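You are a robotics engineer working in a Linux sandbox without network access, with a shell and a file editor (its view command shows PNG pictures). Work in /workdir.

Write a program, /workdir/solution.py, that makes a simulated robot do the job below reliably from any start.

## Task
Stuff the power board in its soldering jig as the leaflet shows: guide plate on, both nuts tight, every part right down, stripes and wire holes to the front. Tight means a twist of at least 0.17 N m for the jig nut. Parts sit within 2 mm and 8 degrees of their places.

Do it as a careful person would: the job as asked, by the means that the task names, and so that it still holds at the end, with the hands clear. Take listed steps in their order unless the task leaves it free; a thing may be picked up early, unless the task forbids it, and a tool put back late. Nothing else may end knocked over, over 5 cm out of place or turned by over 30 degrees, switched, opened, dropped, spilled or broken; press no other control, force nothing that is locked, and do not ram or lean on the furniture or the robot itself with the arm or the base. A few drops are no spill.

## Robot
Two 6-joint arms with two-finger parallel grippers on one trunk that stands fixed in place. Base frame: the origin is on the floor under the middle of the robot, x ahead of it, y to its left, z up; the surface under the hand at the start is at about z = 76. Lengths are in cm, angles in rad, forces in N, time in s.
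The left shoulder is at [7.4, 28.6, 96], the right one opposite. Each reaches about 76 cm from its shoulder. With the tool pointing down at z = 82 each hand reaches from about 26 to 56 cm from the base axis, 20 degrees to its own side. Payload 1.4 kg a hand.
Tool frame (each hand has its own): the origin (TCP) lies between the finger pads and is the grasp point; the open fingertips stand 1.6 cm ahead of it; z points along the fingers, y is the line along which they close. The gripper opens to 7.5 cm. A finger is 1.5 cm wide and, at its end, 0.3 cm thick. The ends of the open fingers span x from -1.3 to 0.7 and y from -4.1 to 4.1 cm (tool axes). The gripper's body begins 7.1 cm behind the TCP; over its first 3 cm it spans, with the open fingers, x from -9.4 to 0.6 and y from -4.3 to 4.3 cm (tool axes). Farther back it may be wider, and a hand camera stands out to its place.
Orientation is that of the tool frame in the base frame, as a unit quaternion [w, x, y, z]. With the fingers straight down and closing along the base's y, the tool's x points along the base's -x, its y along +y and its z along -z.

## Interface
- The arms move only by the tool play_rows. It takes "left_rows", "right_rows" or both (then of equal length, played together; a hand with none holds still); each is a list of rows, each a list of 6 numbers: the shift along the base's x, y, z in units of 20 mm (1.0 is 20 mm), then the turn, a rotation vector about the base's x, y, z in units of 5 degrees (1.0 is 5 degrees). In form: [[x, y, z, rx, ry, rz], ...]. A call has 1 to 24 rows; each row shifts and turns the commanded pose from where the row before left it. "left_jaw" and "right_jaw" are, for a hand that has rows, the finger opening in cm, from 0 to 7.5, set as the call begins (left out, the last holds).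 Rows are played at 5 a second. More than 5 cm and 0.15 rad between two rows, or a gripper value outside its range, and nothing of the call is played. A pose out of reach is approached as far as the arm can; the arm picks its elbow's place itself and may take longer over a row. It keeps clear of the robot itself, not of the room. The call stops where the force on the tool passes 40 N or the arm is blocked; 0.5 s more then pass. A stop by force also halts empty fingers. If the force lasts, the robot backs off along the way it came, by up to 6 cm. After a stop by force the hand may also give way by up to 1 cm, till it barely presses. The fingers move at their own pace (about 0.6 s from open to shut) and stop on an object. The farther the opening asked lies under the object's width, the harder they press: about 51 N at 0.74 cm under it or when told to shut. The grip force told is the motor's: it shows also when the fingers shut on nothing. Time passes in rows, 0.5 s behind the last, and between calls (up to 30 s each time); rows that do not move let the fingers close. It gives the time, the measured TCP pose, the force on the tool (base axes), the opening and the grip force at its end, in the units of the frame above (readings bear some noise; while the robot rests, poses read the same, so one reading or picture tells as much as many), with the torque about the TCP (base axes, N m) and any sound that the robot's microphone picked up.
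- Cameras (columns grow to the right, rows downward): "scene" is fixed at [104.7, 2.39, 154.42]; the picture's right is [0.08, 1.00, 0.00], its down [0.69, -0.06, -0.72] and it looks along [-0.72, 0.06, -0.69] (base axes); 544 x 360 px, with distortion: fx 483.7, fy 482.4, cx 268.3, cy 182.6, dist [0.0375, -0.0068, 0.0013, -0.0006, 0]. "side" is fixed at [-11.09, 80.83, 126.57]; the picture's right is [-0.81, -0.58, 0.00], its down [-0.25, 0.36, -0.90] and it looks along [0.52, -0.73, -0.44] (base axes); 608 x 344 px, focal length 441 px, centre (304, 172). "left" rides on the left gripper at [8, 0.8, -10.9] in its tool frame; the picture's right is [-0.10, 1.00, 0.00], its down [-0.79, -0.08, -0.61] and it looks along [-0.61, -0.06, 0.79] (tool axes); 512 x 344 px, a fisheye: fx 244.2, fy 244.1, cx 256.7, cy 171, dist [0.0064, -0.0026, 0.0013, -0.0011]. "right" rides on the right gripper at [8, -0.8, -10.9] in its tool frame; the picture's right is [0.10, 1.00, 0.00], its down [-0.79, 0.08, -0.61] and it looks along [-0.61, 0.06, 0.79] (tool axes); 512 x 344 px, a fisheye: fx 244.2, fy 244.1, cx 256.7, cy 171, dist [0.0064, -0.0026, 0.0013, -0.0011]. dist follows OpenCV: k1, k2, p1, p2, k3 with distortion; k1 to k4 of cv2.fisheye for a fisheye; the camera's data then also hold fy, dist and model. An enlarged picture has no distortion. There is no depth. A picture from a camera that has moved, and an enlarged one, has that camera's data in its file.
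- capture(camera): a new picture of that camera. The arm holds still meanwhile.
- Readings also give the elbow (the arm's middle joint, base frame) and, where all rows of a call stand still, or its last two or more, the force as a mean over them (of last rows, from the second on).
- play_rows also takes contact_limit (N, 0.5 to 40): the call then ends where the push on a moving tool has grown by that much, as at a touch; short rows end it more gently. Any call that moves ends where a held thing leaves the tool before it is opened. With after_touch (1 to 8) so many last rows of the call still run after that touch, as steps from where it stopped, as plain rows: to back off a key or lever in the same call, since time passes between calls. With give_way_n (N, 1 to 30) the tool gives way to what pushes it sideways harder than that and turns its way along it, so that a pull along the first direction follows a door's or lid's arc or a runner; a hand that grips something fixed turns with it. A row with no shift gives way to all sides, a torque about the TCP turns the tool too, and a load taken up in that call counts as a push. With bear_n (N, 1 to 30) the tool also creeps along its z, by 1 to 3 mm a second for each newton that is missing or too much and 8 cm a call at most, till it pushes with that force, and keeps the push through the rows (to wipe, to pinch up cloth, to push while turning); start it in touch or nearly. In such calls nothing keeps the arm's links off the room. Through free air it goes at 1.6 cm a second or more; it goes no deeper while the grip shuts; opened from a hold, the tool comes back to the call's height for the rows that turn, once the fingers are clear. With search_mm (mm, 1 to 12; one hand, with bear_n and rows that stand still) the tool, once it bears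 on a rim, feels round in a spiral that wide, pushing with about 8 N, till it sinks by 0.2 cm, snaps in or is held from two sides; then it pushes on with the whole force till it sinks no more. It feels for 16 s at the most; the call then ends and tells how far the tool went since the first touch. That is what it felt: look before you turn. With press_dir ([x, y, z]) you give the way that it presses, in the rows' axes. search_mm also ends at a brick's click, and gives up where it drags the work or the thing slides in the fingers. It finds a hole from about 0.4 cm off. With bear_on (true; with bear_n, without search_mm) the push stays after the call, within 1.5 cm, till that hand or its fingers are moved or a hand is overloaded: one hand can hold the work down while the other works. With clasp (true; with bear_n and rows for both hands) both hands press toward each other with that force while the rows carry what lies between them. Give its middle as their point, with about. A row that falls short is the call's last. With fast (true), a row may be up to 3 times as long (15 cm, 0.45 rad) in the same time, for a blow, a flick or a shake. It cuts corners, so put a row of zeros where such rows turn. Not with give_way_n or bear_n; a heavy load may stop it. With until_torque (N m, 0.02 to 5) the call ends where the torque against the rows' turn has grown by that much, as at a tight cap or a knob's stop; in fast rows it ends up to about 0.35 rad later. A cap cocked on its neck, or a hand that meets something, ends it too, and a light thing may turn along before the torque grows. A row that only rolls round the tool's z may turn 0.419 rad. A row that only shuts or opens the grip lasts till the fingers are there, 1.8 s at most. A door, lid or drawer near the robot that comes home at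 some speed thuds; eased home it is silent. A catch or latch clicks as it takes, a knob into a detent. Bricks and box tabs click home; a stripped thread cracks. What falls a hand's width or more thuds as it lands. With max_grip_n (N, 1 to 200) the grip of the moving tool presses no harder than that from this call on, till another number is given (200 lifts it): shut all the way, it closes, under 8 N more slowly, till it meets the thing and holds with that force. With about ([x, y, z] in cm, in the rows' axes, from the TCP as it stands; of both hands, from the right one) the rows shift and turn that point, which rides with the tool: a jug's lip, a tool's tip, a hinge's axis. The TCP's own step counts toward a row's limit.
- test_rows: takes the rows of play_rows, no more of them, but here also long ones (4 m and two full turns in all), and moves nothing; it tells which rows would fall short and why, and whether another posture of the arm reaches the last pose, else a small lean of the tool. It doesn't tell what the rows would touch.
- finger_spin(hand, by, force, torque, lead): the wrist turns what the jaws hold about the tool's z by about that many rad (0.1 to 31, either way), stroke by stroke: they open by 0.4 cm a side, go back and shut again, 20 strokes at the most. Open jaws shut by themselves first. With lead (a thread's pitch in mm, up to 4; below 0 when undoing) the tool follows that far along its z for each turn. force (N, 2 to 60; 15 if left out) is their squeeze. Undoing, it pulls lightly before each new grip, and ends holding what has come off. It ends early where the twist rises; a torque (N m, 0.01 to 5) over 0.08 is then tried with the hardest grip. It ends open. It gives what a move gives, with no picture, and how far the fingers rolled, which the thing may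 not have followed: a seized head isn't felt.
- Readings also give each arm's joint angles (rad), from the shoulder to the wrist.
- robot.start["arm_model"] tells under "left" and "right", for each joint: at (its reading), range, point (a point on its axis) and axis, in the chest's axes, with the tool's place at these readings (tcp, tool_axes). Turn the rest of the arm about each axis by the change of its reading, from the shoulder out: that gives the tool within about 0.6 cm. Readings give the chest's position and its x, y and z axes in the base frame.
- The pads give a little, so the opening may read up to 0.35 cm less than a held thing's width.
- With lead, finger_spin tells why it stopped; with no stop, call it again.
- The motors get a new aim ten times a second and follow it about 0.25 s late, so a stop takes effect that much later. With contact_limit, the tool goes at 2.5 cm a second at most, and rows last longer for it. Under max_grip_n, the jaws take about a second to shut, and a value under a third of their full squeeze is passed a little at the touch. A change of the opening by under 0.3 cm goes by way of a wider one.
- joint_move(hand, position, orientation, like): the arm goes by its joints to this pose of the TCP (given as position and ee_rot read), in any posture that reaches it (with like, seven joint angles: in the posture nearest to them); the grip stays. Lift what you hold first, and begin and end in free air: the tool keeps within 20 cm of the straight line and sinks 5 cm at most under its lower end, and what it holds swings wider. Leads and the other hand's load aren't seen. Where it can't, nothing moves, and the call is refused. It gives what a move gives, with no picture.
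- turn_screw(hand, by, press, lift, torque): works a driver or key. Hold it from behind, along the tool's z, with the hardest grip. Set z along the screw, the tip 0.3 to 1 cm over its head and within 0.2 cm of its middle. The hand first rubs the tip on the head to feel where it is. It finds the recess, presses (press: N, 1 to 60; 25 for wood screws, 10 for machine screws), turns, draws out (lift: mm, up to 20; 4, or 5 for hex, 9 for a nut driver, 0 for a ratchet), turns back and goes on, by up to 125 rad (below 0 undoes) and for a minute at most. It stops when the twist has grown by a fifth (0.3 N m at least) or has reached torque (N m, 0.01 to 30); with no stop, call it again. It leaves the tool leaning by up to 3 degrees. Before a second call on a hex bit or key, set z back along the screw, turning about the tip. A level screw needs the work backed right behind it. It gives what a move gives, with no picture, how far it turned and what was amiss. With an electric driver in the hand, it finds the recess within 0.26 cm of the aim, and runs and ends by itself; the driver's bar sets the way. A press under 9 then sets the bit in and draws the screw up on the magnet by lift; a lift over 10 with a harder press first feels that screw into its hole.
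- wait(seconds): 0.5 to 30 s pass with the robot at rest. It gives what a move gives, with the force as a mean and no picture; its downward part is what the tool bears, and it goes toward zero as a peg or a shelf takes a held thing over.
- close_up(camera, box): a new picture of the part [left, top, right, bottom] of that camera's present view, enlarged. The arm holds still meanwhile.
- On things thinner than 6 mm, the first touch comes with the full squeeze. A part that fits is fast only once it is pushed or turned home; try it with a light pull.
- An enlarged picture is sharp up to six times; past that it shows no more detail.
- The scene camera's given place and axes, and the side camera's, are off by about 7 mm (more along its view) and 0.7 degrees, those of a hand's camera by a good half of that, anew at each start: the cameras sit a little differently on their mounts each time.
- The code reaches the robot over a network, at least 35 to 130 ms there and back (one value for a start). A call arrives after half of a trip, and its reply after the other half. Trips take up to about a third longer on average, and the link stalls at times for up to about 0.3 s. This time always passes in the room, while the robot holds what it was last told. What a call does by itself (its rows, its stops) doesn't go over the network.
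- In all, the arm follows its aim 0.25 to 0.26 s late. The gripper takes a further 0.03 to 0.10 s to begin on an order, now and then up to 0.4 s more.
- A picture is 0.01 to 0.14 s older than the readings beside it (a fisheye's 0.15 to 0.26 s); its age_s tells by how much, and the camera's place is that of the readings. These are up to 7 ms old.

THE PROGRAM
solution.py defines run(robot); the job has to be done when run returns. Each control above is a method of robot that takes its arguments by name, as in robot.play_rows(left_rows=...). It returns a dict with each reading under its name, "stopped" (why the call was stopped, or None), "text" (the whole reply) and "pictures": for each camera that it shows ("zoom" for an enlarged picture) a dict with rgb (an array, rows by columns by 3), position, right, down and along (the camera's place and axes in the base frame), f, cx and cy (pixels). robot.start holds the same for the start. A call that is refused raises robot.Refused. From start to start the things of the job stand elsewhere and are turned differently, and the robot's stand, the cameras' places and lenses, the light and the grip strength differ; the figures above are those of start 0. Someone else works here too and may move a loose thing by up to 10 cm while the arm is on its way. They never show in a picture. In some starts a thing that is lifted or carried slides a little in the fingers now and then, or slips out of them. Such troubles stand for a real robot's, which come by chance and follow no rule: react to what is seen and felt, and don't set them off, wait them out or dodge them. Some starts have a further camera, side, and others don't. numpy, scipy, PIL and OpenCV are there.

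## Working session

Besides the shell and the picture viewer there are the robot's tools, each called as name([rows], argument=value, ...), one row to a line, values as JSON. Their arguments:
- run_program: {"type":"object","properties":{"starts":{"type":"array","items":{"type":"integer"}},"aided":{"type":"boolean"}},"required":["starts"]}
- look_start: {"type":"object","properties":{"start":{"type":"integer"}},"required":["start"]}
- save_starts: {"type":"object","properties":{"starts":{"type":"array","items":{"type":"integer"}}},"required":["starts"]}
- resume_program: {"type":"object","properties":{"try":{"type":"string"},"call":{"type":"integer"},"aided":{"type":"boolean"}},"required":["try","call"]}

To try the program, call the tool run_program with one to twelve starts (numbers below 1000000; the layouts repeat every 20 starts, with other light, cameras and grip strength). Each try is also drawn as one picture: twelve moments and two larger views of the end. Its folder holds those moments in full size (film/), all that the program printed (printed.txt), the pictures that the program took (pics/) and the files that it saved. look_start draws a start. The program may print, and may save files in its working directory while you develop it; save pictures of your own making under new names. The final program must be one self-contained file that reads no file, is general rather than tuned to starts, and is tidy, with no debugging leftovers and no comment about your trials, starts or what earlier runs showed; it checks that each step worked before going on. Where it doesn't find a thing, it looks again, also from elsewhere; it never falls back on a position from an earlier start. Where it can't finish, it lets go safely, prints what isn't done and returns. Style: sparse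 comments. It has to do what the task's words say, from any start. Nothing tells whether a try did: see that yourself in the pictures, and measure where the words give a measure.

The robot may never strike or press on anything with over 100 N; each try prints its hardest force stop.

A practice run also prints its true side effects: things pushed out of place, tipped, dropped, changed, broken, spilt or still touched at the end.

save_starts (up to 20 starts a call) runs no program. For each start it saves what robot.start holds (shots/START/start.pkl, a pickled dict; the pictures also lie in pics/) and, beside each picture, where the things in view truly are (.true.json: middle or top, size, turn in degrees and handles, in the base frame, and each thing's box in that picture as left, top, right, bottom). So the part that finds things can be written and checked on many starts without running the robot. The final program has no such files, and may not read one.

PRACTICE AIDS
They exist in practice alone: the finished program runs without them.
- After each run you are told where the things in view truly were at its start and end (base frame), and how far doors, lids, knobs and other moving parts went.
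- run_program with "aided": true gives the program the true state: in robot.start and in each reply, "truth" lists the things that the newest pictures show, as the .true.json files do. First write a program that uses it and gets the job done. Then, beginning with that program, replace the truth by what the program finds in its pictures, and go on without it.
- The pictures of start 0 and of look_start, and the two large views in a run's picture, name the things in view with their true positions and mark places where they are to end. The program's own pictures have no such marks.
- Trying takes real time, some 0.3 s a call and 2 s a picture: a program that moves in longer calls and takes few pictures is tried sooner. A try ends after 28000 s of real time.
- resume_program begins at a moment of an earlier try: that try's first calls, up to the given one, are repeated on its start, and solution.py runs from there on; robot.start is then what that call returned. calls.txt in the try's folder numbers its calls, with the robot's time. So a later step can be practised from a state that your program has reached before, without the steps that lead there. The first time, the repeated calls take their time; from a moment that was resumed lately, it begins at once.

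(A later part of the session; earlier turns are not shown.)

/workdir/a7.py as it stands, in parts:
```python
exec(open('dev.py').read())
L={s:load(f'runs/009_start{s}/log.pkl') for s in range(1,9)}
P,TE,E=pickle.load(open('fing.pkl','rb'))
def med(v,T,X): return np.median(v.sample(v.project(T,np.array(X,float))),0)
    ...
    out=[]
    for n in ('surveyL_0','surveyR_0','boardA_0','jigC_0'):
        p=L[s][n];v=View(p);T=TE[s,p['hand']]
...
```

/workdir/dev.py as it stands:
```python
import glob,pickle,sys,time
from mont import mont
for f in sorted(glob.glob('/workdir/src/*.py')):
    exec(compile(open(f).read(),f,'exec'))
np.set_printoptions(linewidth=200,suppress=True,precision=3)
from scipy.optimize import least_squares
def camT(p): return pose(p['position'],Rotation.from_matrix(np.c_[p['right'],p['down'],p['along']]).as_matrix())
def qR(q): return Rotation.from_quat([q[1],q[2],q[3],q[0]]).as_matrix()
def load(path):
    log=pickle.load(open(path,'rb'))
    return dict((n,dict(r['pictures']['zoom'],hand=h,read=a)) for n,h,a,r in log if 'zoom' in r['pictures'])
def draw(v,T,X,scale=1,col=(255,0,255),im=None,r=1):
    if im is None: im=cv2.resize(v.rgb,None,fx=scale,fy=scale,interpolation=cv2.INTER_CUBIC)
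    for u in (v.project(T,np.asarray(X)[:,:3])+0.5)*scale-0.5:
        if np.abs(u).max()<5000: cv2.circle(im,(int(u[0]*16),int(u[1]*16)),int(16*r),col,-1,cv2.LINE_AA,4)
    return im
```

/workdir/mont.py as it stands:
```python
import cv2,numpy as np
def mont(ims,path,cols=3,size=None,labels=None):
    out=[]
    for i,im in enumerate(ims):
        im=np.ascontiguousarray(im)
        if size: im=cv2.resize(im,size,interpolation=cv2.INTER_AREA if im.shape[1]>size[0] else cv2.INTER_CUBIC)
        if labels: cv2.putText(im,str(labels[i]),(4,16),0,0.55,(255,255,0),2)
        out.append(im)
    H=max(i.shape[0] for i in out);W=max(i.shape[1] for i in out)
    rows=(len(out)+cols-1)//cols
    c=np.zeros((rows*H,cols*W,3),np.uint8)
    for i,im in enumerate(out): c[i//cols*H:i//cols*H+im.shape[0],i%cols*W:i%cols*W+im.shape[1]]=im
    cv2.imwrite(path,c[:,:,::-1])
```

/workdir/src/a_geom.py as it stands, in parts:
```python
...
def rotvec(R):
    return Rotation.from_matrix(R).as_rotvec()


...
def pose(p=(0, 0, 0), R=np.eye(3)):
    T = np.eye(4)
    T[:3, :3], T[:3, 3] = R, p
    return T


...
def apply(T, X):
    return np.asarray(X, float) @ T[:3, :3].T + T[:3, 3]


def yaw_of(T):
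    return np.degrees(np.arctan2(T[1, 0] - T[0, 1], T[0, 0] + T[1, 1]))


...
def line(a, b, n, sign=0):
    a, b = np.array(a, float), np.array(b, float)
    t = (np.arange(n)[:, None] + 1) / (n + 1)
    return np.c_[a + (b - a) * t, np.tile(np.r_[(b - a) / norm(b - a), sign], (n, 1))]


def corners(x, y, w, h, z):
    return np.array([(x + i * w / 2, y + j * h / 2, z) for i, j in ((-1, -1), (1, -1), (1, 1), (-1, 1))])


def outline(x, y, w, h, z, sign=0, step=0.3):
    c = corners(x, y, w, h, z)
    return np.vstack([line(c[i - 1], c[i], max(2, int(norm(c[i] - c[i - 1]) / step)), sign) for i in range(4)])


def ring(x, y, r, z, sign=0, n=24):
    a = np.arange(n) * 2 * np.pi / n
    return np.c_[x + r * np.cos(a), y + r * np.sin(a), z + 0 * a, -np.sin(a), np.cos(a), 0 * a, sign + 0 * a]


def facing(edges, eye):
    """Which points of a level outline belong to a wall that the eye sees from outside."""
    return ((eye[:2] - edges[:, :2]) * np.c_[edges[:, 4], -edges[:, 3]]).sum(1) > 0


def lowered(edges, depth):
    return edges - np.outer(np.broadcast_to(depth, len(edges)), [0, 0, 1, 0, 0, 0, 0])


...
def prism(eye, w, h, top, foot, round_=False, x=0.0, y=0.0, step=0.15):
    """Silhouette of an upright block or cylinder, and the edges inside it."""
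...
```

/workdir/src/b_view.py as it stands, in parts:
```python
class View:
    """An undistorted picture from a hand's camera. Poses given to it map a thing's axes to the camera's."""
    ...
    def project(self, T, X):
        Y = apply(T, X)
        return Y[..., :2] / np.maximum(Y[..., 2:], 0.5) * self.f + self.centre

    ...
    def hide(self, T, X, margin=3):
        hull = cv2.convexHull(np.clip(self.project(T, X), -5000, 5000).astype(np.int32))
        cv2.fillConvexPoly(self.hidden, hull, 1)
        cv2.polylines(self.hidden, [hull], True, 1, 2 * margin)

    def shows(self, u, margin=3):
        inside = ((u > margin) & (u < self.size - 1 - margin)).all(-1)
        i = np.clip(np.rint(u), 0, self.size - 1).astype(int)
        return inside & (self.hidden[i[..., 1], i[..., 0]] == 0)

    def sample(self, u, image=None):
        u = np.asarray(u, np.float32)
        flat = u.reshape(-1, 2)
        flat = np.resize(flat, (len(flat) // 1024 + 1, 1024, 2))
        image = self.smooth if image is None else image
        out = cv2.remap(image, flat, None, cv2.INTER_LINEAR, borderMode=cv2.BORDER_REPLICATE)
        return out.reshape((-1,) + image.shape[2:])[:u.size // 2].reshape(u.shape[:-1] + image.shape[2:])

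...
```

View /workdir/v/a.png

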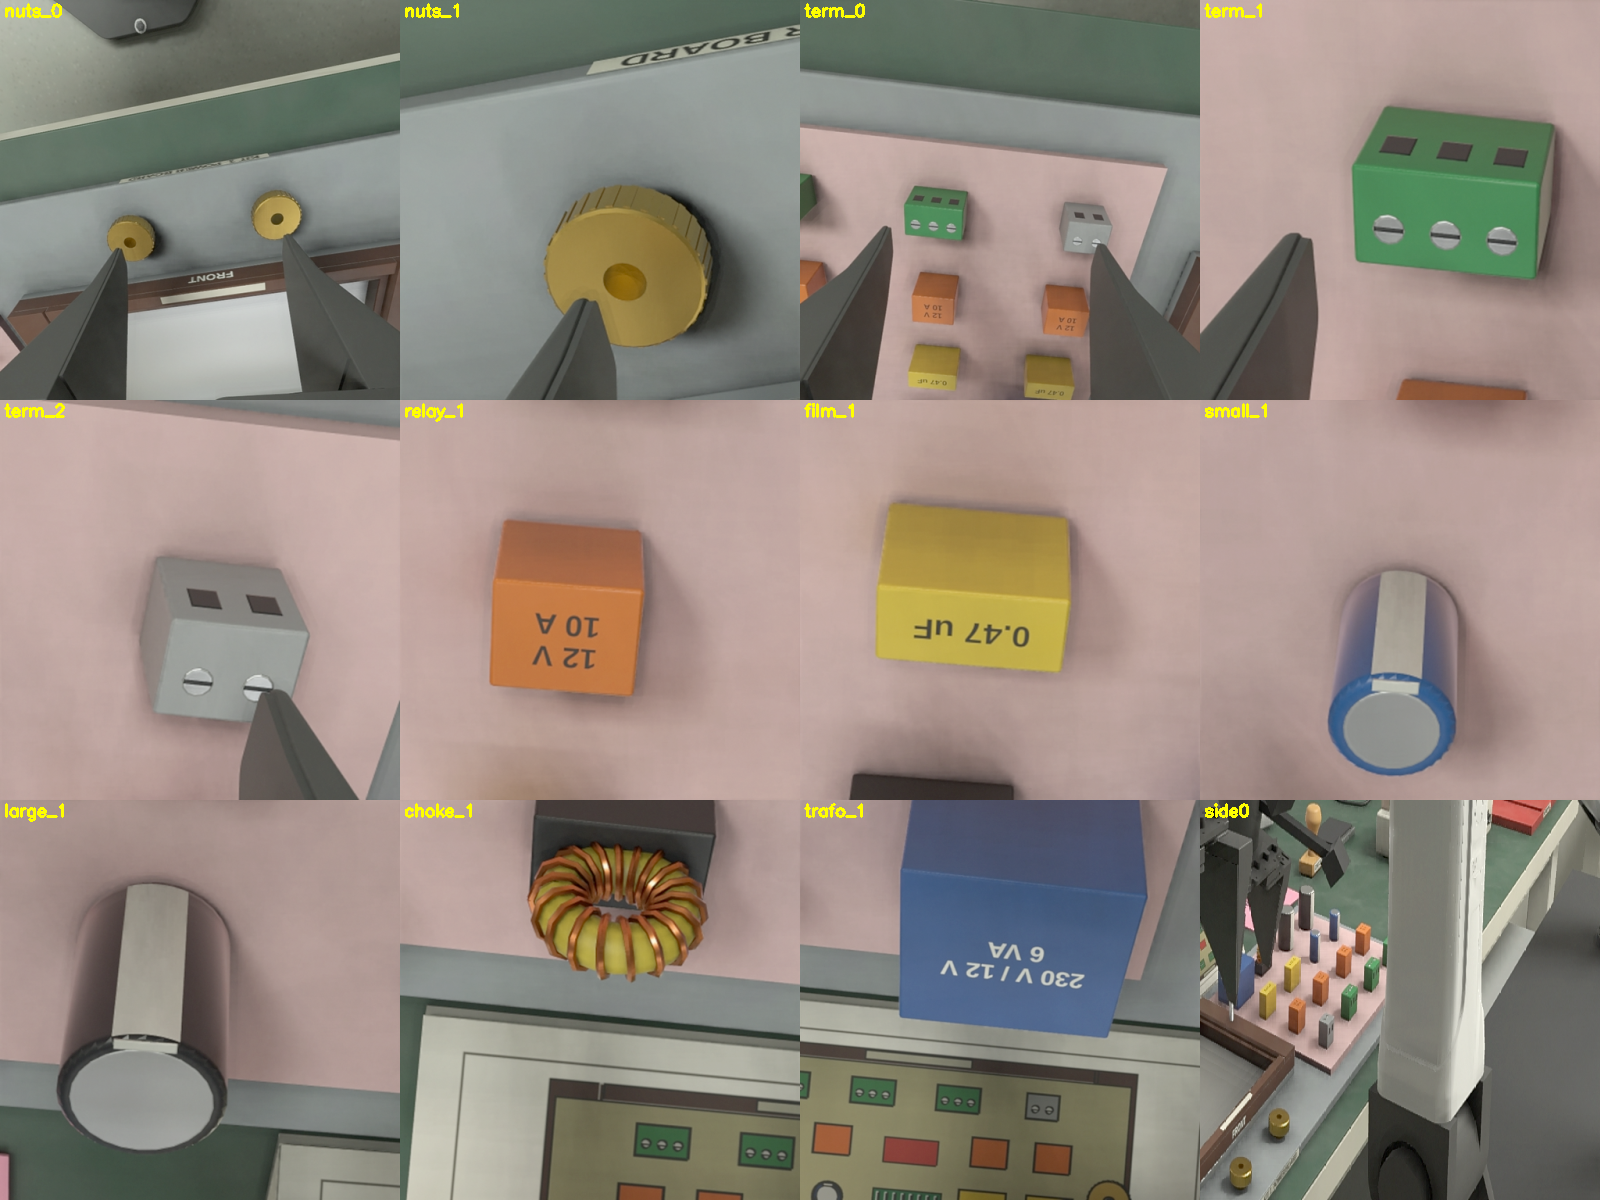

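```bash
cd /workdir; cat > a10.py <<'E'
exec(open('dev.py').read())
import matplotlib; matplotlib.use('Agg'); import matplotlib.pyplot as plt
L={s:load(f'runs/009_start{s}/log.pkl') for s in range(1,9)}
P,TE,E=pickle.load(open('fing.pkl','rb'))
fig,ax=plt.subplots(2,2,figsize=(16,14))
for a,n in zip(ax.ravel(),('surveyL_0','boardA_0','foamA_0','foamL_0')):
  for s in L:
    p=L[s][n];v=View(p);T=TE[s,p['hand']]
    X=[(0.85,sg*(3.75+y),z) for sg in (-1,1) for y,z in ((0.9,-3.5),(0.9,-4),(1.2,-4),(1.0,-4.5),(1.4,-4.5),(0.7,-3))]
    f=np.median(v.sample(v.project(T,np.array(X,float))),0)
    c=(v.smooth/(f/f.mean()))[:330:3,::3].reshape(-1,3)
    t=(c+0)/(c.sum(1,keepdims=True)+10)*3
    a.scatter(t[:,0]-t[:,1],(t[:,0]+t[:,1])/2-t[:,2],c=np.clip(c/255,0,1),s=2)
  a.set_title(n);a.grid()
plt.tight_layout();plt.savefig('v/a.png',dpi=90)
E
python a10.py
```

```text
Traceback (most recent call last):
  File "/workdir/a10.py", line 2, in <module>
    import matplotlib; matplotlib.use('Agg'); import matplotlib.pyplot as plt
    ^^^^^^^^^^^^^^^^^
ModuleNotFoundError: No module named 'matplotlib'
```

```bash
cd /workdir; cat > a10.py <<'E'
exec(open('dev.py').read())
L={s:load(f'runs/009_start{s}/log.pkl') for s in range(1,9)}
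P,TE,E=pickle.load(open('fing.pkl','rb'))
ims=[]
for n in ('surveyL_0','boardA_0','foamA_0','foamL_0'):
  im=np.full((700,700,3),255,np.uint8)
  px=lambda a,b:(np.clip((a+1.5)*200,0,699).astype(int),np.clip(699-(b+1.2)*200,0,699).astype(int))
  for k in np.arange(-1.5,2.1,0.25):
      x,y=px(np.array(k),np.array(k)); c=(0,0,0) if k==0 else (150,150,150) if k%1==0 else (220,220,220)
      cv2.line(im,(int(x),0),(int(x),700),c);cv2.line(im,(0,int(y)),(700,int(y)),c)
  for s in L:
    p=L[s][n];v=View(p);T=TE[s,p['hand']]
    X=[(0.85,sg*(3.75+y),z) for sg in (-1,1) for y,z in ((0.9,-3.5),(0.9,-4),(1.2,-4),(1.0,-4.5),(1.4,-4.5),(0.7,-3))]
    f=np.median(v.sample(v.project(T,np.array(X,float))),0)
    c=(v.smooth/(f/f.mean()))[:330:2,::2].reshape(-1,3)
    t=(c+0)/(c.sum(1,keepdims=True)+10)*3
    x,y=px(t[:,0]-t[:,1],(t[:,0]+t[:,1])/2-t[:,2]); im[y,x]=np.clip(c,0,255)
  ims.append(im)
mont(ims,'v/a.png',2)
E
python a10.py
```

```text
(no output)
```

View /workdir/v/a.png

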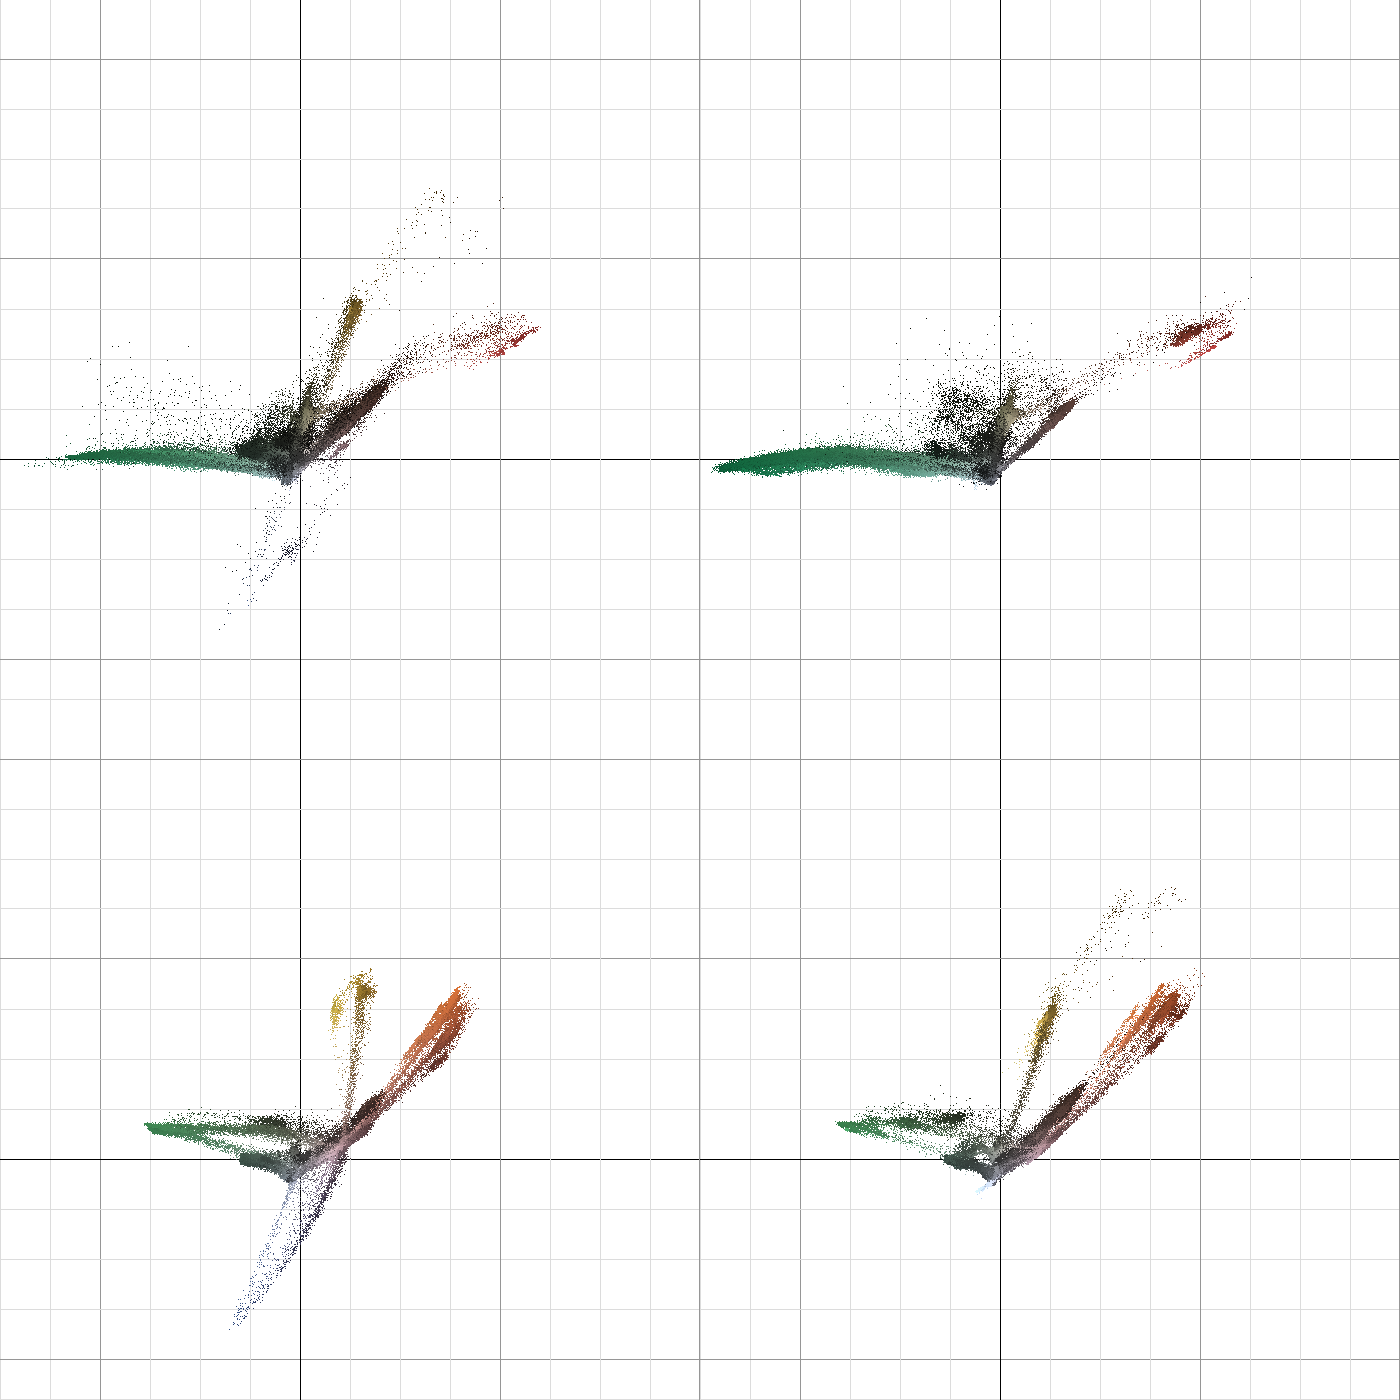

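```bash
cd /workdir; cat >> src/b_view.py <<'E'

    def locate(self, T, X, image, reach, step=2):
        """Shifts T across the line of sight to where the image is highest at the points X, weighted by their 4th column."""
        u = self.project(T, X[:, :3])
        span = np.arange(-reach, reach + 1, step)
        shifts = np.stack(np.meshgrid(span, span), -1).reshape(-1, 1, 2)
        score = self.sample(u + shifts, image) @ X[:, 3]
        depth = apply(T, X[:, :3].mean(0))[2]
        return pose(np.r_[shifts[score.argmax(), 0] * depth / self.f, 0]) @ T, score.max()

    def balance(self, grey):
        """Sorts the pixels by colour, given how the grey of the fingers looks."""
        self.grey = grey
        c = self.smooth / (grey / grey.mean()).astype(np.float32)
        total = c.sum(2) + 10
        self.tint = np.dstack([3 * (c[..., 0] - c[..., 1]) / total,
                               3 * ((c[..., 0] + c[..., 1]) / 2 - c[..., 2]) / total,
                               0.2 * np.log(total / (grey.sum() + 10), dtype=np.float32)])
        tints = np.array([t for _, t in PALETTE], np.float32)
        self.labels = np.argmax(self.tint @ tints.T - (tints ** 2).sum(1) / 2, axis=2)

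    def where(self, *colours):
        return np.isin([name for name, _ in PALETTE], colours)[self.labels] & (self.hidden == 0)

    def contrast(self, *colours):
        """+1 on these colours, -1 on others, 0 where the view is hidden."""
        return cv2.GaussianBlur(2 * self.where(*colours).astype(np.float32) - (self.hidden == 0), (0, 0), 1.0)

    def scan(self, T, z, colours, stencil, yaws, centre, radius, cell=0.3):
        """Best place at height z for a flat stencil of +1 and -1 (a function of x, y), seen from above."""
        n, m = int(radius / cell), int(15.5 / cell)
        grid = np.stack(np.meshgrid(*[np.arange(-n - m, n + m + 1) * cell] * 2), -1)
        X = np.dstack([grid + centre[:2], np.full(grid.shape[:2], z)])
        u = self.project(T, X)
        top = self.sample(u, self.contrast(*colours)) * (self.shows(u) & (apply(T, X)[..., 2] > 1))
        top = cv2.GaussianBlur(top.astype(np.float32), (0, 0), 1.0)
        best = (-1, None)
        for yaw in yaws:
            local = grid[n:-n, n:-n] @ rz(yaw)[:2, :2]
            form = stencil(local[..., 0], local[..., 1]).astype(np.float32)
            form /= 2 * np.where(form > 0, (form > 0).sum(), (form < 0).sum())
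            _, score, _, (i, j) = cv2.minMaxLoc(cv2.matchTemplate(top, form, cv2.TM_CCORR))
            if score > best[0]:
                best = (score, pose(X[j + m, i + m], rz(yaw)))
        return best
E
cat > src/a_look.py <<'E'


# Colours relative to the fingers' grey: red against green, yellow against blue, brightness.
PALETTE = [("grey", (-0.05, -0.07, 0.19)), ("grey", (-0.03, -0.05, 0.28)), ("grey", (-0.04, -0.03, 0.08)),
           ("black", (0.0, 0.0, -0.03)), ("black", (0.0, 0.05, -0.15)), ("black", (0.15, 0.05, -0.1)),
           ("bench", (-0.27, 0.0, 0.06)), ("bench", (-0.2, 0.05, -0.05)),
           ("green", (-0.55, 0.0, 0.15)), ("green", (-0.9, 0.05, 0.1)), ("green", (-0.3, -0.02, 0.22)),
           ("green", (-0.55, 0.2, 0.05)),
           ("khaki", (0.03, 0.25, 0.22)), ("khaki", (0.04, 0.3, 0.12)),
           ("brown", (0.3, 0.2, 0.05)), ("brown", (0.38, 0.3, -0.05)), ("brown", (0.2, 0.12, 0.08)),
           ("pink", (0.18, 0.05, 0.23)), ("pink", (0.25, 0.12, 0.18)),
           ("red", (1.05, 0.55, 0.1)), ("orange", (0.75, 0.73, 0.15)),
           ("yellow", (0.24, 0.75, 0.17)),
           ("blue", (-0.25, -0.65, 0.1)), ("blue", (-0.05, -0.35, 0.03))]

# The inner edge, tip and outer edge of a finger in tool axes, y measured from its pad.
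FINGER = [((-2.29, 0.01, -0.43), (-0.55, 0, 1.6), 10), ((-0.55, 0, 1.6), (0.45, 0, 1.6), 6),
          ((0.48, 0.02, 1.67), (0.55, 0.17, 1.67), 3), ((0.6, 0.305, 1.42), (0.58, 0.84, -1.48), 10)]
FINGER_HULLS = [[(0.65, 0.3, 1.67), (0.5, 0, 1.67), (-0.55, 0, 1.6), (-2.3, 0, -0.4), (0.8, 0.75, -1.5), (0.8, 0, -1.5)],
                [(-2.3, 0, -0.4), (0.8, 0.75, -1.5), (0.8, 0, -1.5), (1.1, 2.6, -5), (1.1, 2.6, -7), (1.1, 0, -7), (-7, 0.2, -6)]]
GRIPPER_BODY = [(x, y, z) for x in (-9, 1.0) for y in (-5.5, 5.5) for z in (-6.9, -9)]
TIP = 1.6


def finger_edges(opening):
    left = [line(*[np.multiply(p, (1, -1, 1)) - (0, opening / 2, 0) for p in (b, a)], n, 1) for a, b, n in FINGER]
    right = [line(*[np.add(p, (0, opening / 2, 0)) for p in (a, b)], n, 1) for a, b, n in FINGER]
    return np.vstack(left + right) * [1, 1, 1, 1, 1, 1, -1]


def inside(x, y, cx, cy, w, h):
    return (abs(x - cx) < w / 2) & (abs(y - cy) < h / 2)


# The kit. Each thing's axes: x along its length, -y to its front, z up.

WINDOWS = {
    "two-way terminal": [(-7.2, -5.1)],
    "three-way terminal": [(-2.4, -5.1), (2.4, -5.1), (7.2, -5.1)],
    "relay": [(-8.0, -2.2), (-4.4, -2.2), (4.4, -2.2), (8.0, -2.2)],
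    "small capacitor": [(4.4, 1.0), (7.8, 1.0)],
    "film capacitor": [(-8.0, 0.6), (-4.2, 0.6)],
    "ring choke": [(-2.0, 4.8)],
    "transformer": [(-7.2, 4.0)],
    "large capacitor": [(3.0, 4.5), (7.4, 4.5)],
}
SIZES = {"two-way terminal": (1.8, 1.4, 2.6), "three-way terminal": (2.4, 1.4, 2.6), "relay": (2.0, 1.6, 2.6),
         "small capacitor": (1.6, 1.6, 3.0), "film capacitor": (2.6, 1.2, 2.7), "ring choke": (2.8, 1.6, 3.8),
         "transformer": (4.2, 3.5, 3.6), "large capacitor": (2.5, 2.5, 4.0)}
ROUND = ("small capacitor", "large capacitor")
STUDS = [(-11.4, 0.0), (11.4, 1.8)]
SINK = (0.0, 1.2, 3.4, 1.4)
HANDLE = (0.0, -2.0, 3.0, 1.4)


class Plate:
    name = "guide plate"
    colours = ("khaki",)
    openings = [(x, y, SIZES[k][0] + 0.08, SIZES[k][1] + 0.08, k in ROUND) for k in WINDOWS for x, y in WINDOWS[k]]
    openings.append((0.0, 1.2, 3.78, 1.78, False))
    rims = np.vstack([ring(x, y, w / 2, 0, 1) if round_ else outline(x, y, w, h, 0, 1) for x, y, w, h, round_ in openings])
    rim = outline(0, 0, 24.4, 13.4, 0, -1, 0.6)
    solids = [np.vstack([corners(*HANDLE, 0), corners(*HANDLE, 2.2)])]

    @classmethod
    def edges(cls, eye):
        return np.vstack([cls.rims, cls.rim[~facing(cls.rim, eye)]])

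    @classmethod
    def stencil(cls, x, y):
        holes = np.any([inside(x, y, *o[:4]) for o in cls.openings], axis=0)
        return 2.0 * (inside(x, y, 0, 0, 24.4, 13.4) & ~holes) - inside(x, y, 0, 0, 25.4, 14.4)


class Board:
    name = "board"
    colours = ("green",)
    legs = {"two-way terminal": [(-0.4, 0), (0.4, 0)], "three-way terminal": [(-0.75, 0), (0, 0), (0.75, 0)],
            "relay": corners(0, 0, 1.2, 0.8, 0)[:, :2], "small capacitor": [(0, -0.375), (0, 0.375)],
            "film capacitor": [(-1, 0), (1, 0)], "ring choke": corners(0, 0, 1.8, 0.8, 0)[:, :2],
            "transformer": corners(0, 0, 2.0, 2.5, 0)[:, :2], "large capacitor": [(0, -0.5), (0, 0.5)]}
    pads = np.vstack([ring(x + i, y + j, 0.23, 0, -1, 6) for k, pins in legs.items() for x, y in WINDOWS[k] for i, j in pins])
    rim = outline(0, 0, 20, 13, 0)
    solids = [np.vstack([corners(*SINK, 0), corners(*SINK, 2.6)])]

    @classmethod
    def edges(cls, eye):
        return np.vstack([cls.pads, lowered(cls.rim, 0.16 * facing(cls.rim, eye))])

    @staticmethod
    def stencil(x, y):
        return 2.0 * (inside(x, y, 0, 0, 20, 13) & ~inside(x, y, *SINK)) - inside(x, y, 0, 0, 22, 15)


class Jig:
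    name = "jig"
    colours = ("brown",)
    rim = outline(0, 0, 25, 15, 0)
    label = outline(0, -7.15, 6, 0.5, 0, -1, 0.15)
    solids = []

    @classmethod
    def edges(cls, eye):
        studs = [prism(eye, 0.6, 0.6, 1.6, 0, True, x, y, 0.1)[0] for x, y in STUDS]
        return np.vstack([lowered(cls.rim, 2.5 * facing(cls.rim, eye)), cls.label] + studs)

    @staticmethod
    def stencil(x, y):
        frame = inside(x, y, 0, 0, 25, 15) & ~inside(x, y, 0, 0, 19.4, 12.4) & ~inside(x, y, 0, -7.15, 6, 0.6)
        return 2.0 * frame - (inside(x, y, 0, 0, 27, 17) & ~inside(x, y, 0, 0, 16, 9))


class Foam:
    name = "foam"
    colours = ("pink",)
    rim = outline(0, 0, 26, 20, 0, 0, 0.4)
    solids = []

    @classmethod
    def edges(cls, eye):
        return cls.rim

    @staticmethod
    def stencil(x, y):
        return 2.0 * inside(x, y, 0, 0, 26, 20) - inside(x, y, 0, 0, 29, 23)
E
cat >> dev.py <<'E'
def getview(p,TE,w=7.5):
    v=View(p)
    X=[(0.85,sg*(w/2+y),z) for sg in (-1,1) for y,z in ((0.9,-3.5),(0.9,-4),(1.2,-4),(1.0,-4.5),(1.4,-4.5),(0.7,-3))]
    f=np.median(v.sample(v.project(TE,np.array(X,float))),0)
    for sg in (-1,1):
        for h in FINGER_HULLS: v.hide(TE,(np.array(h)+(0,w/2,0))*(1,sg,1))
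    v.hide(TE,GRIPPER_BODY)
    v.balance(f); return v
COL={'grey':(150,150,160),'black':(0,0,0),'bench':(30,70,50),'green':(0,200,80),'khaki':(220,210,140),'brown':(120,60,30),'pink':(255,160,190),'red':(255,0,0),'orange':(255,130,0),'yellow':(255,255,0),'blue':(0,60,255)}
def labim(v):
    im=np.array([COL[n] for n,_ in PALETTE],np.uint8)[v.labels]; im[v.hidden>0]=(v.rgb[v.hidden>0]//2+100); return im
E
cat > a11.py <<'E'
exec(open('dev.py').read())
L={s:load(f'runs/009_start{s}/log.pkl') for s in range(1,9)}
P,TE,E=pickle.load(open('fing.pkl','rb'))
for k in TE: TE[k]=TE[k]@pose((0.1,0,-0.07))
ims=[]
for s in (1,5,6):
  for n in ('surveyL_0','surveyR_0','jigC_0','foamA_0'):
    p=L[s][n];t=time.time();v=getview(p,TE[s,p['hand']]); ims.append(labim(v))
print(time.time()-t)
mont(ims,'v/a.png',4,(400,400))
E
python a11.py
```

```text
0.07684707641601562
```

View /workdir/v/a.png

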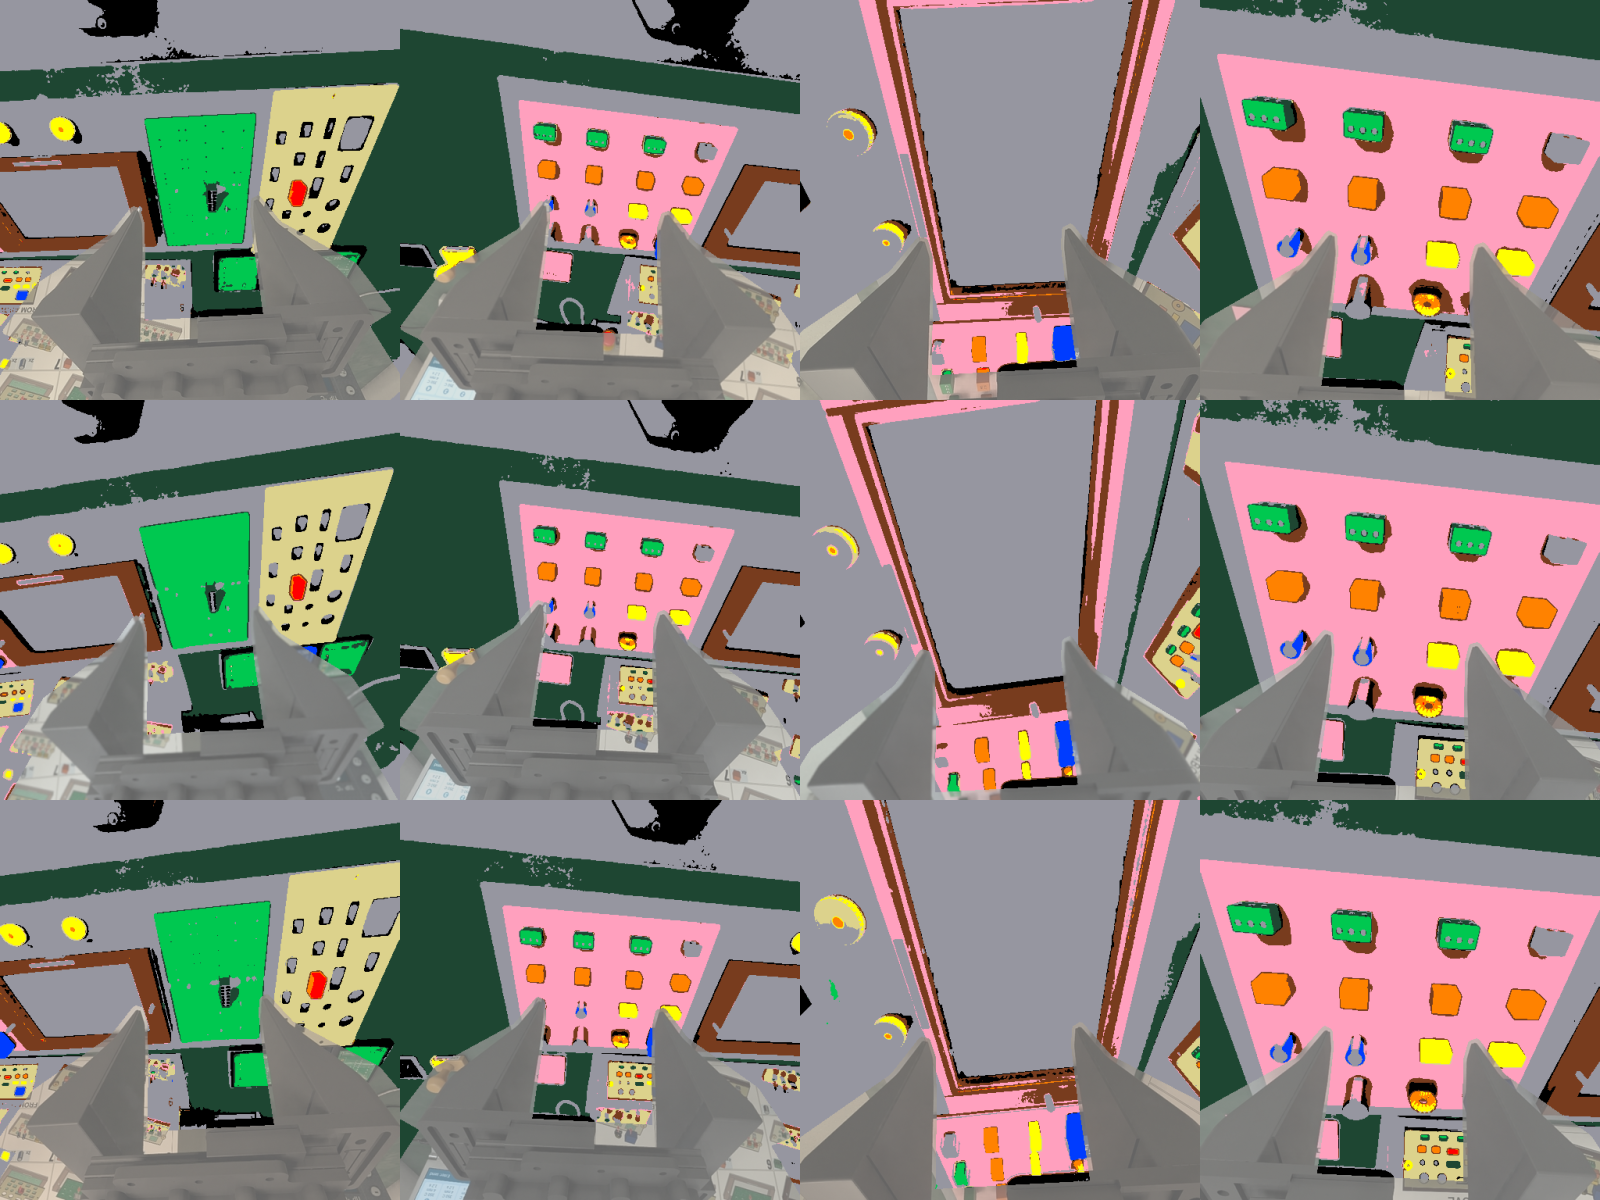

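```bash
cd /workdir; cat >> dev.py <<'E'
def data009():
    L={s:load(f'runs/009_start{s}/log.pkl') for s in range(1,9)}
    P,TE,E=pickle.load(open('fing.pkl','rb'))
    for k in TE: TE[k]=TE[k]@pose((0.1,0,-0.07))
    V={}
    for s in L:
        G={h:getview(L[s][n],TE[s,h]).grey for h,n in (('left','surveyL_0'),('right','surveyR_0'))}
        for n,p in L[s].items():
            if n[:2] in('fL','fR'): continue
            h=p['hand'];v=getview(p,TE[s,h]); v.balance(G[h]); v.hand=h; v.eye=TE[s,h]; a=p['read']
            v.tool=pose(a[h+'_position'],qR(a[h+'_ee_rot'])); v.q=np.array(a[h+'_joint angles'])[[0,1,3,4,5,6]]
            v.W=TE[s,h]@inv(v.tool); V[s,n[:-2]]=v
    return V
E
cat > a12.py <<'E'
exec(open('dev.py').read())
V=data009()
TR={Plate:pose((45.2,45.5,78)),Board:pose((45.2,30.5,77.76)),Jig:pose((46.2,9.5,79.5),rz(-90)),Foam:pose((45,-18,77),rz(-90))}
R={};ims=[]
for n,K in (('surveyL',Plate),('plateA',Plate),('surveyL',Board),('boardA',Board),('jigB',Jig),('jigC',Jig),('jigR',Jig),('surveyR',Foam),('foamA',Foam)):
  for s in range(1,9):
    v=V[s,n];t=time.time()
    y0=yaw_of(TR[K])
    sc,P=v.scan(v.W,TR[K][2,3],K.colours,K.stencil,np.arange(y0-12,y0+13,3),TR[K][:3,3],6)
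    T=v.W@P
    sp=[3,3,3,.1,.1,.1]
    img=v.contrast(*K.colours)*30
    def coarse(e):
        m=K.edges(e) if K is Plate else K.rim
        m=m.copy(); m[:,6]=np.where(m[:,6]==1,1,-1); return m
    T,q0=v.fit(T,coarse,sp,(16,10,6,4),image=img)
    T,q=v.fit(T,K.edges,sp,(4,2,1.5))
    R[s,n,K.name]=T
    true=TR[K]@inv(T)@v.eye; d=np.r_[true[:3,3]-v.tool[:3,3],np.degrees(rotvec(true[:3,:3]@v.tool[:3,:3].T))]
    print(n,K.name,s,'%.2f %.2f %.2f'%(sc,q0,q),d.round(2),v.doubt[:3].round(3),'%.2f'%(time.time()-t))
    if s==5: ims.append(draw(v,T,K.edges(inv(T)[:3,3])))
pickle.dump(R,open('R009.pkl','wb'))
mont(ims,'v/a.png',3)
E
python a12.py
```

```text
surveyL guide plate 1 0.38 0.37 1.00 [-0.07 -0.04  0.07 -0.54 -2.21  2.57] [0.019 0.022 0.041] 0.15
surveyL guide plate 2 0.42 0.26 1.00 [-0.09  0.07  0.2  -1.38 -0.82 -3.87] [0.017 0.018 0.036] 0.15
surveyL guide plate 3 0.26 0.26 1.00 [ 0.01 -0.14  0.3  -3.    2.86  4.47] [0.021 0.03  0.054] 0.15
surveyL guide plate 4 0.39 0.29 1.00 [-0.1   0.03  0.21 -1.73 -2.97  1.51] [0.02  0.021 0.04 ] 0.15
surveyL guide plate 5 0.41 0.31 0.96 [-0.04  0.15  0.44  0.26 -2.94 -1.97] [0.021 0.022 0.043] 0.14
surveyL guide plate 6 0.38 0.27 1.00 [-0.06 -0.02  0.12 -2.28 -3.71 -0.73] [0.017 0.019 0.036] 0.14
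surveyL guide plate 7 0.39 0.33 1.00 [-0.07 -0.02  0.13  1.34  0.43 -0.61] [0.018 0.023 0.042] 0.15
surveyL guide plate 8 0.39 0.35 1.00 [-0.06  0.04  0.16  0.02  0.84  0.03] [0.019 0.024 0.042] 0.15
plateA guide plate 1 0.52 0.39 1.00 [-0.01  0.16  0.07  0.07 -2.14  2.64] [0.003 0.003 0.007] 0.17
plateA guide plate 2 0.52 0.41 1.00 [-0.03  0.    0.01 -1.45 -1.19 -3.82] [0.003 0.003 0.007] 0.16
plateA guide plate 3 0.49 0.35 1.00 [ 0.13 -0.52  0.08 -3.86  1.77  4.46] [0.003 0.003 0.007] 0.15
plateA guide plate 4 0.46 0.37 1.00 [-0.02  0.3   0.07 -0.7  -3.15  1.4 ] [0.005 0.003 0.009] 0.14
plateA guide plate 5 0.49 0.36 0.99 [-0.15  0.3   0.08  1.93 -2.48 -2.04] [0.006 0.004 0.01 ] 0.15
plateA guide plate 6 0.43 0.30 1.00 [-0.06  0.44  0.02 -1.01 -4.11 -0.74] [0.004 0.003 0.007] 0.15
plateA guide plate 7 0.52 0.37 1.00 [-0.04 -0.36  0.15  0.69  1.14 -0.69] [0.003 0.003 0.007] 0.19
plateA guide plate 8 0.51 0.40 1.00 [-0.   -0.32  0.08 -0.56  0.89  0.04] [0.003 0.003 0.007] 0.16
surveyL board 1 0.81 1.00 0.97 [-0.06 -0.08  0.08 -0.44 -2.16  2.6 ] [0.011 0.006 0.023] 0.10
surveyL board 2 0.77 1.00 0.96 [-0.13  0.02  0.13 -1.21 -0.89 -3.83] [0.011 0.006 0.024] 0.11
surveyL board 3 0.69 1.00 0.96 [-0.15 -0.31  0.12 -2.42  2.29  4.47] [0.011 0.006 0.025] 0.33
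surveyL board 4 0.80 0.99 0.94 [-0.08 -0.05  0.08 -1.4  -3.02  1.59] [0.012 0.006 0.024] 0.40
surveyL board 5 0.79 0.98 0.87 [-0.13  0.04  0.07  0.88 -3.33 -1.95] [0.013 0.006 0.026] 0.27
surveyL board 6 0.76 0.97 0.95 [-0.09 -0.07  0.09 -2.1  -3.75 -0.68] [0.011 0.006 0.023] 0.24
surveyL board 7 0.75 0.95 0.94 [-0.1  -0.05  0.15  1.42  0.42 -0.59] [0.011 0.006 0.024] 0.29
surveyL board 8 0.77 0.97 0.97 [-0.06  0.    0.14  0.13  0.85  0.05] [0.011 0.006 0.023] 0.28
boardA board 1 0.68 0.95 0.99 [-0.05  0.02  0.06 -0.38 -2.03  2.73] [0.003 0.004 0.008] 0.30
boardA board 2 0.70 0.99 0.99 [-0.02  0.17  0.05 -1.45 -0.66 -3.67] [0.003 0.004 0.008] 0.27
boardA board 3 0.61 0.85 0.99 [-0.04 -0.02  0.09 -2.86  2.91  4.46] [0.003 0.003 0.008] 0.27
boardA board 4 0.67 0.94 0.99 [-0.04 -0.01  0.04 -1.4  -2.78  1.36] [0.004 0.003 0.008] 0.12
boardA board 5 0.70 0.99 0.95 [-0.06  0.13  0.07  0.91 -2.96 -2.02] [0.004 0.003 0.008] 0.13
boardA board 6 0.68 0.98 0.99 [-0.03  0.01  0.03 -2.04 -3.62 -0.9 ] [0.003 0.003 0.007] 0.12
boardA board 7 0.62 0.87 0.98 [-0.07  0.05  0.05  1.35  0.67 -0.64] [0.003 0.004 0.008] 0.13
boardA board 8 0.68 0.99 0.99 [-0.07  0.03  0.07  0.18  1.04 -0.02] [0.004 0.004 0.007] 0.12
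jigB jig 1 0.37 0.83 0.61 [ 0.11 -0.91  0.12 -0.68  0.07  2.62] [0.015 0.006 0.009] 0.13
jigB jig 2 0.39 0.88 0.58 [ 0.29 -0.48  0.2  -0.5   1.41 -3.81] [0.012 0.007 0.01 ] 0.11
jigB jig 3 0.39 0.89 0.92 [-0.26  0.04  0.21 -0.89  3.86  4.14] [0.01  0.004 0.008] 0.11
jigB jig 4 0.37 0.82 0.52 [ 0.21 -1.28  0.17 -0.89  0.09  1.61] [0.018 0.006 0.011] 0.13
jigB jig 5 0.41 0.85 0.45 [ 0.35 -1.5   0.15  1.46 -1.36 -1.67] [0.018 0.007 0.011] 0.13
jigB jig 6 0.30 0.88 0.52 [-0.04 -1.1   0.15 -3.28 -0.83 -0.81] [0.017 0.007 0.016] 0.12
jigB jig 7 0.41 0.89 0.59 [ 0.37 -0.56  0.1   2.81  1.22 -0.3 ] [0.017 0.005 0.01 ] 0.11
jigB jig 8 0.41 0.83 0.59 [ 0.32 -0.39  0.14  1.37  2.18  0.01] [0.016 0.005 0.01 ] 0.13
jigC jig 1 0.37 0.99 0.83 [-0.58 -0.23  0.17 -0.62 -1.87  2.64] [0.024 0.008 0.01 ] 0.11
jigC jig 2 0.40 0.86 0.86 [ 0.16 -0.23  0.15 -0.53  0.43 -3.79] [0.024 0.008 0.009] 0.13
jigC jig 3 0.45 0.88 0.84 [-0.33  0.85 -0.03  0.2   3.72  4.35] [0.027 0.007 0.01 ] 0.11
jigC jig 4 0.40 0.87 0.81 [-0.59 -0.49  0.12 -1.85 -1.43  1.47] [0.029 0.008 0.01 ] 0.11
jigC jig 5 0.36 0.73 0.75 [-0.11 -0.67  0.48 -0.42 -3.1  -2.01] [0.035 0.008 0.011] 0.11
jigC jig 6 0.33 0.97 0.82 [-0.52 -0.8   0.2  -2.39 -1.99 -0.83] [0.029 0.008 0.009] 0.13
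jigC jig 7 0.42 0.98 0.85 [ 0.12  0.17  0.32  2.46  0.15 -0.52] [0.03  0.008 0.01 ] 0.11
jigC jig 8 0.42 0.94 0.84 [-0.01  0.28  0.24  1.48  0.31  0.06] [0.029 0.008 0.01 ] 0.16
jigR jig 1 0.37 0.73 0.55 [ 0.77 -0.04  0.68 -2.49  2.22 -0.66] [0.015 0.008 0.013] 0.20
jigR jig 2 0.28 0.72 0.56 [ 0.36  0.39  0.81  2.77  2.25 -2.78] [0.015 0.008 0.013] 0.15
jigR jig 3 0.44 0.75 0.54 [ 1.24 -1.35  0.14 -3.48  6.22  0.19] [0.013 0.007 0.014] 0.11
jigR jig 4 0.39 0.71 0.57 [ 0.43  0.32  0.61  1.1   3.6  -2.51] [0.013 0.008 0.013] 0.11
jigR jig 5 0.44 0.71 0.59 [ 1.16 -0.53  0.39 -3.    4.36 -1.3 ] [0.012 0.007 0.013] 0.12
jigR jig 6 0.40 0.71 0.50 [ 0.65 -0.25  0.45  0.68  3.93 -1.14] [0.014 0.007 0.013] 0.11
jigR jig 7 0.44 0.59 0.59 [ 0.76 -0.03  0.73 -1.57  4.37 -2.11] [0.013 0.007 0.012] 0.13
jigR jig 8 0.38 0.68 0.58 [ 0.79 -0.09  0.73 -0.22  3.67 -2.08] [0.013 0.007 0.013] 0.17
surveyR foam 1 0.56 0.75 0.81 [ 0.97 -0.18  0.21 -2.41  1.67  0.47] [0.031 0.009 0.029] 0.10
surveyR foam 2 0.60 0.76 0.80 [ 0.74  0.19  0.29  1.29  0.07 -2.97] [0.032 0.011 0.03 ] 0.10
surveyR foam 3 0.49 0.78 0.85 [ 0.88 -0.35  0.31 -1.26  5.34  0.89] [0.035 0.011 0.032] 0.09
surveyR foam 4 0.58 0.76 0.83 [ 0.78  0.23  0.26  0.7   1.3  -2.35] [0.033 0.01  0.03 ] 0.09
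surveyR foam 5 0.54 0.79 0.82 [ 0.93 -0.54  0.16 -2.01  2.76 -0.2 ] [0.037 0.01  0.03 ] 0.09
surveyR foam 6 0.58 0.80 0.82 [ 0.78  0.09  0.26  1.26  1.66 -1.28] [0.03  0.01  0.029] 0.09
surveyR foam 7 0.55 0.76 0.81 [ 0.71 -0.78  0.11  0.13  1.95 -1.19] [0.039 0.012 0.031] 0.09
surveyR foam 8 0.57 0.80 0.81 [ 0.64 -0.96 -0.    1.83  0.71 -1.17] [0.041 0.012 0.035] 0.09
foamA foam 1 0.48 0.81 0.88 [ 0.11  1.45 -0.06 -7.37 -0.67  0.17] [0.037 0.004 0.011] 0.09
foamA foam 2 0.52 0.76 0.82 [ 0.02  1.62 -0.05 -2.88 -2.33 -3.26] [0.044 0.004 0.013] 0.09
foamA foam 3 0.47 0.79 0.86 [ 0.1  -1.92 -0.25  3.05  2.56  0.95] [0.034 0.004 0.016] 0.09
foamA foam 4 0.51 0.80 0.82 [ 0.07  1.64 -0.11 -4.03 -0.98 -2.75] [0.035 0.004 0.012] 0.09
foamA foam 5 0.48 0.82 0.86 [ 0.11 -1.72 -0.28  1.73  0.42 -0.23] [0.036 0.004 0.016] 0.10
foamA foam 6 0.51 0.84 0.85 [ 0.01  1.63 -0.02 -3.87 -0.86 -1.59] [0.043 0.004 0.011] 0.09
foamA foam 7 0.46 0.71 0.91 [ 0.05 -1.53 -0.22  2.84 -0.01 -1.26] [0.033 0.004 0.014] 0.09
foamA foam 8 0.48 0.81 0.87 [ 0.04 -1.4  -0.25  3.83 -0.89 -1.33] [0.034 0.004 0.015] 0.08
```

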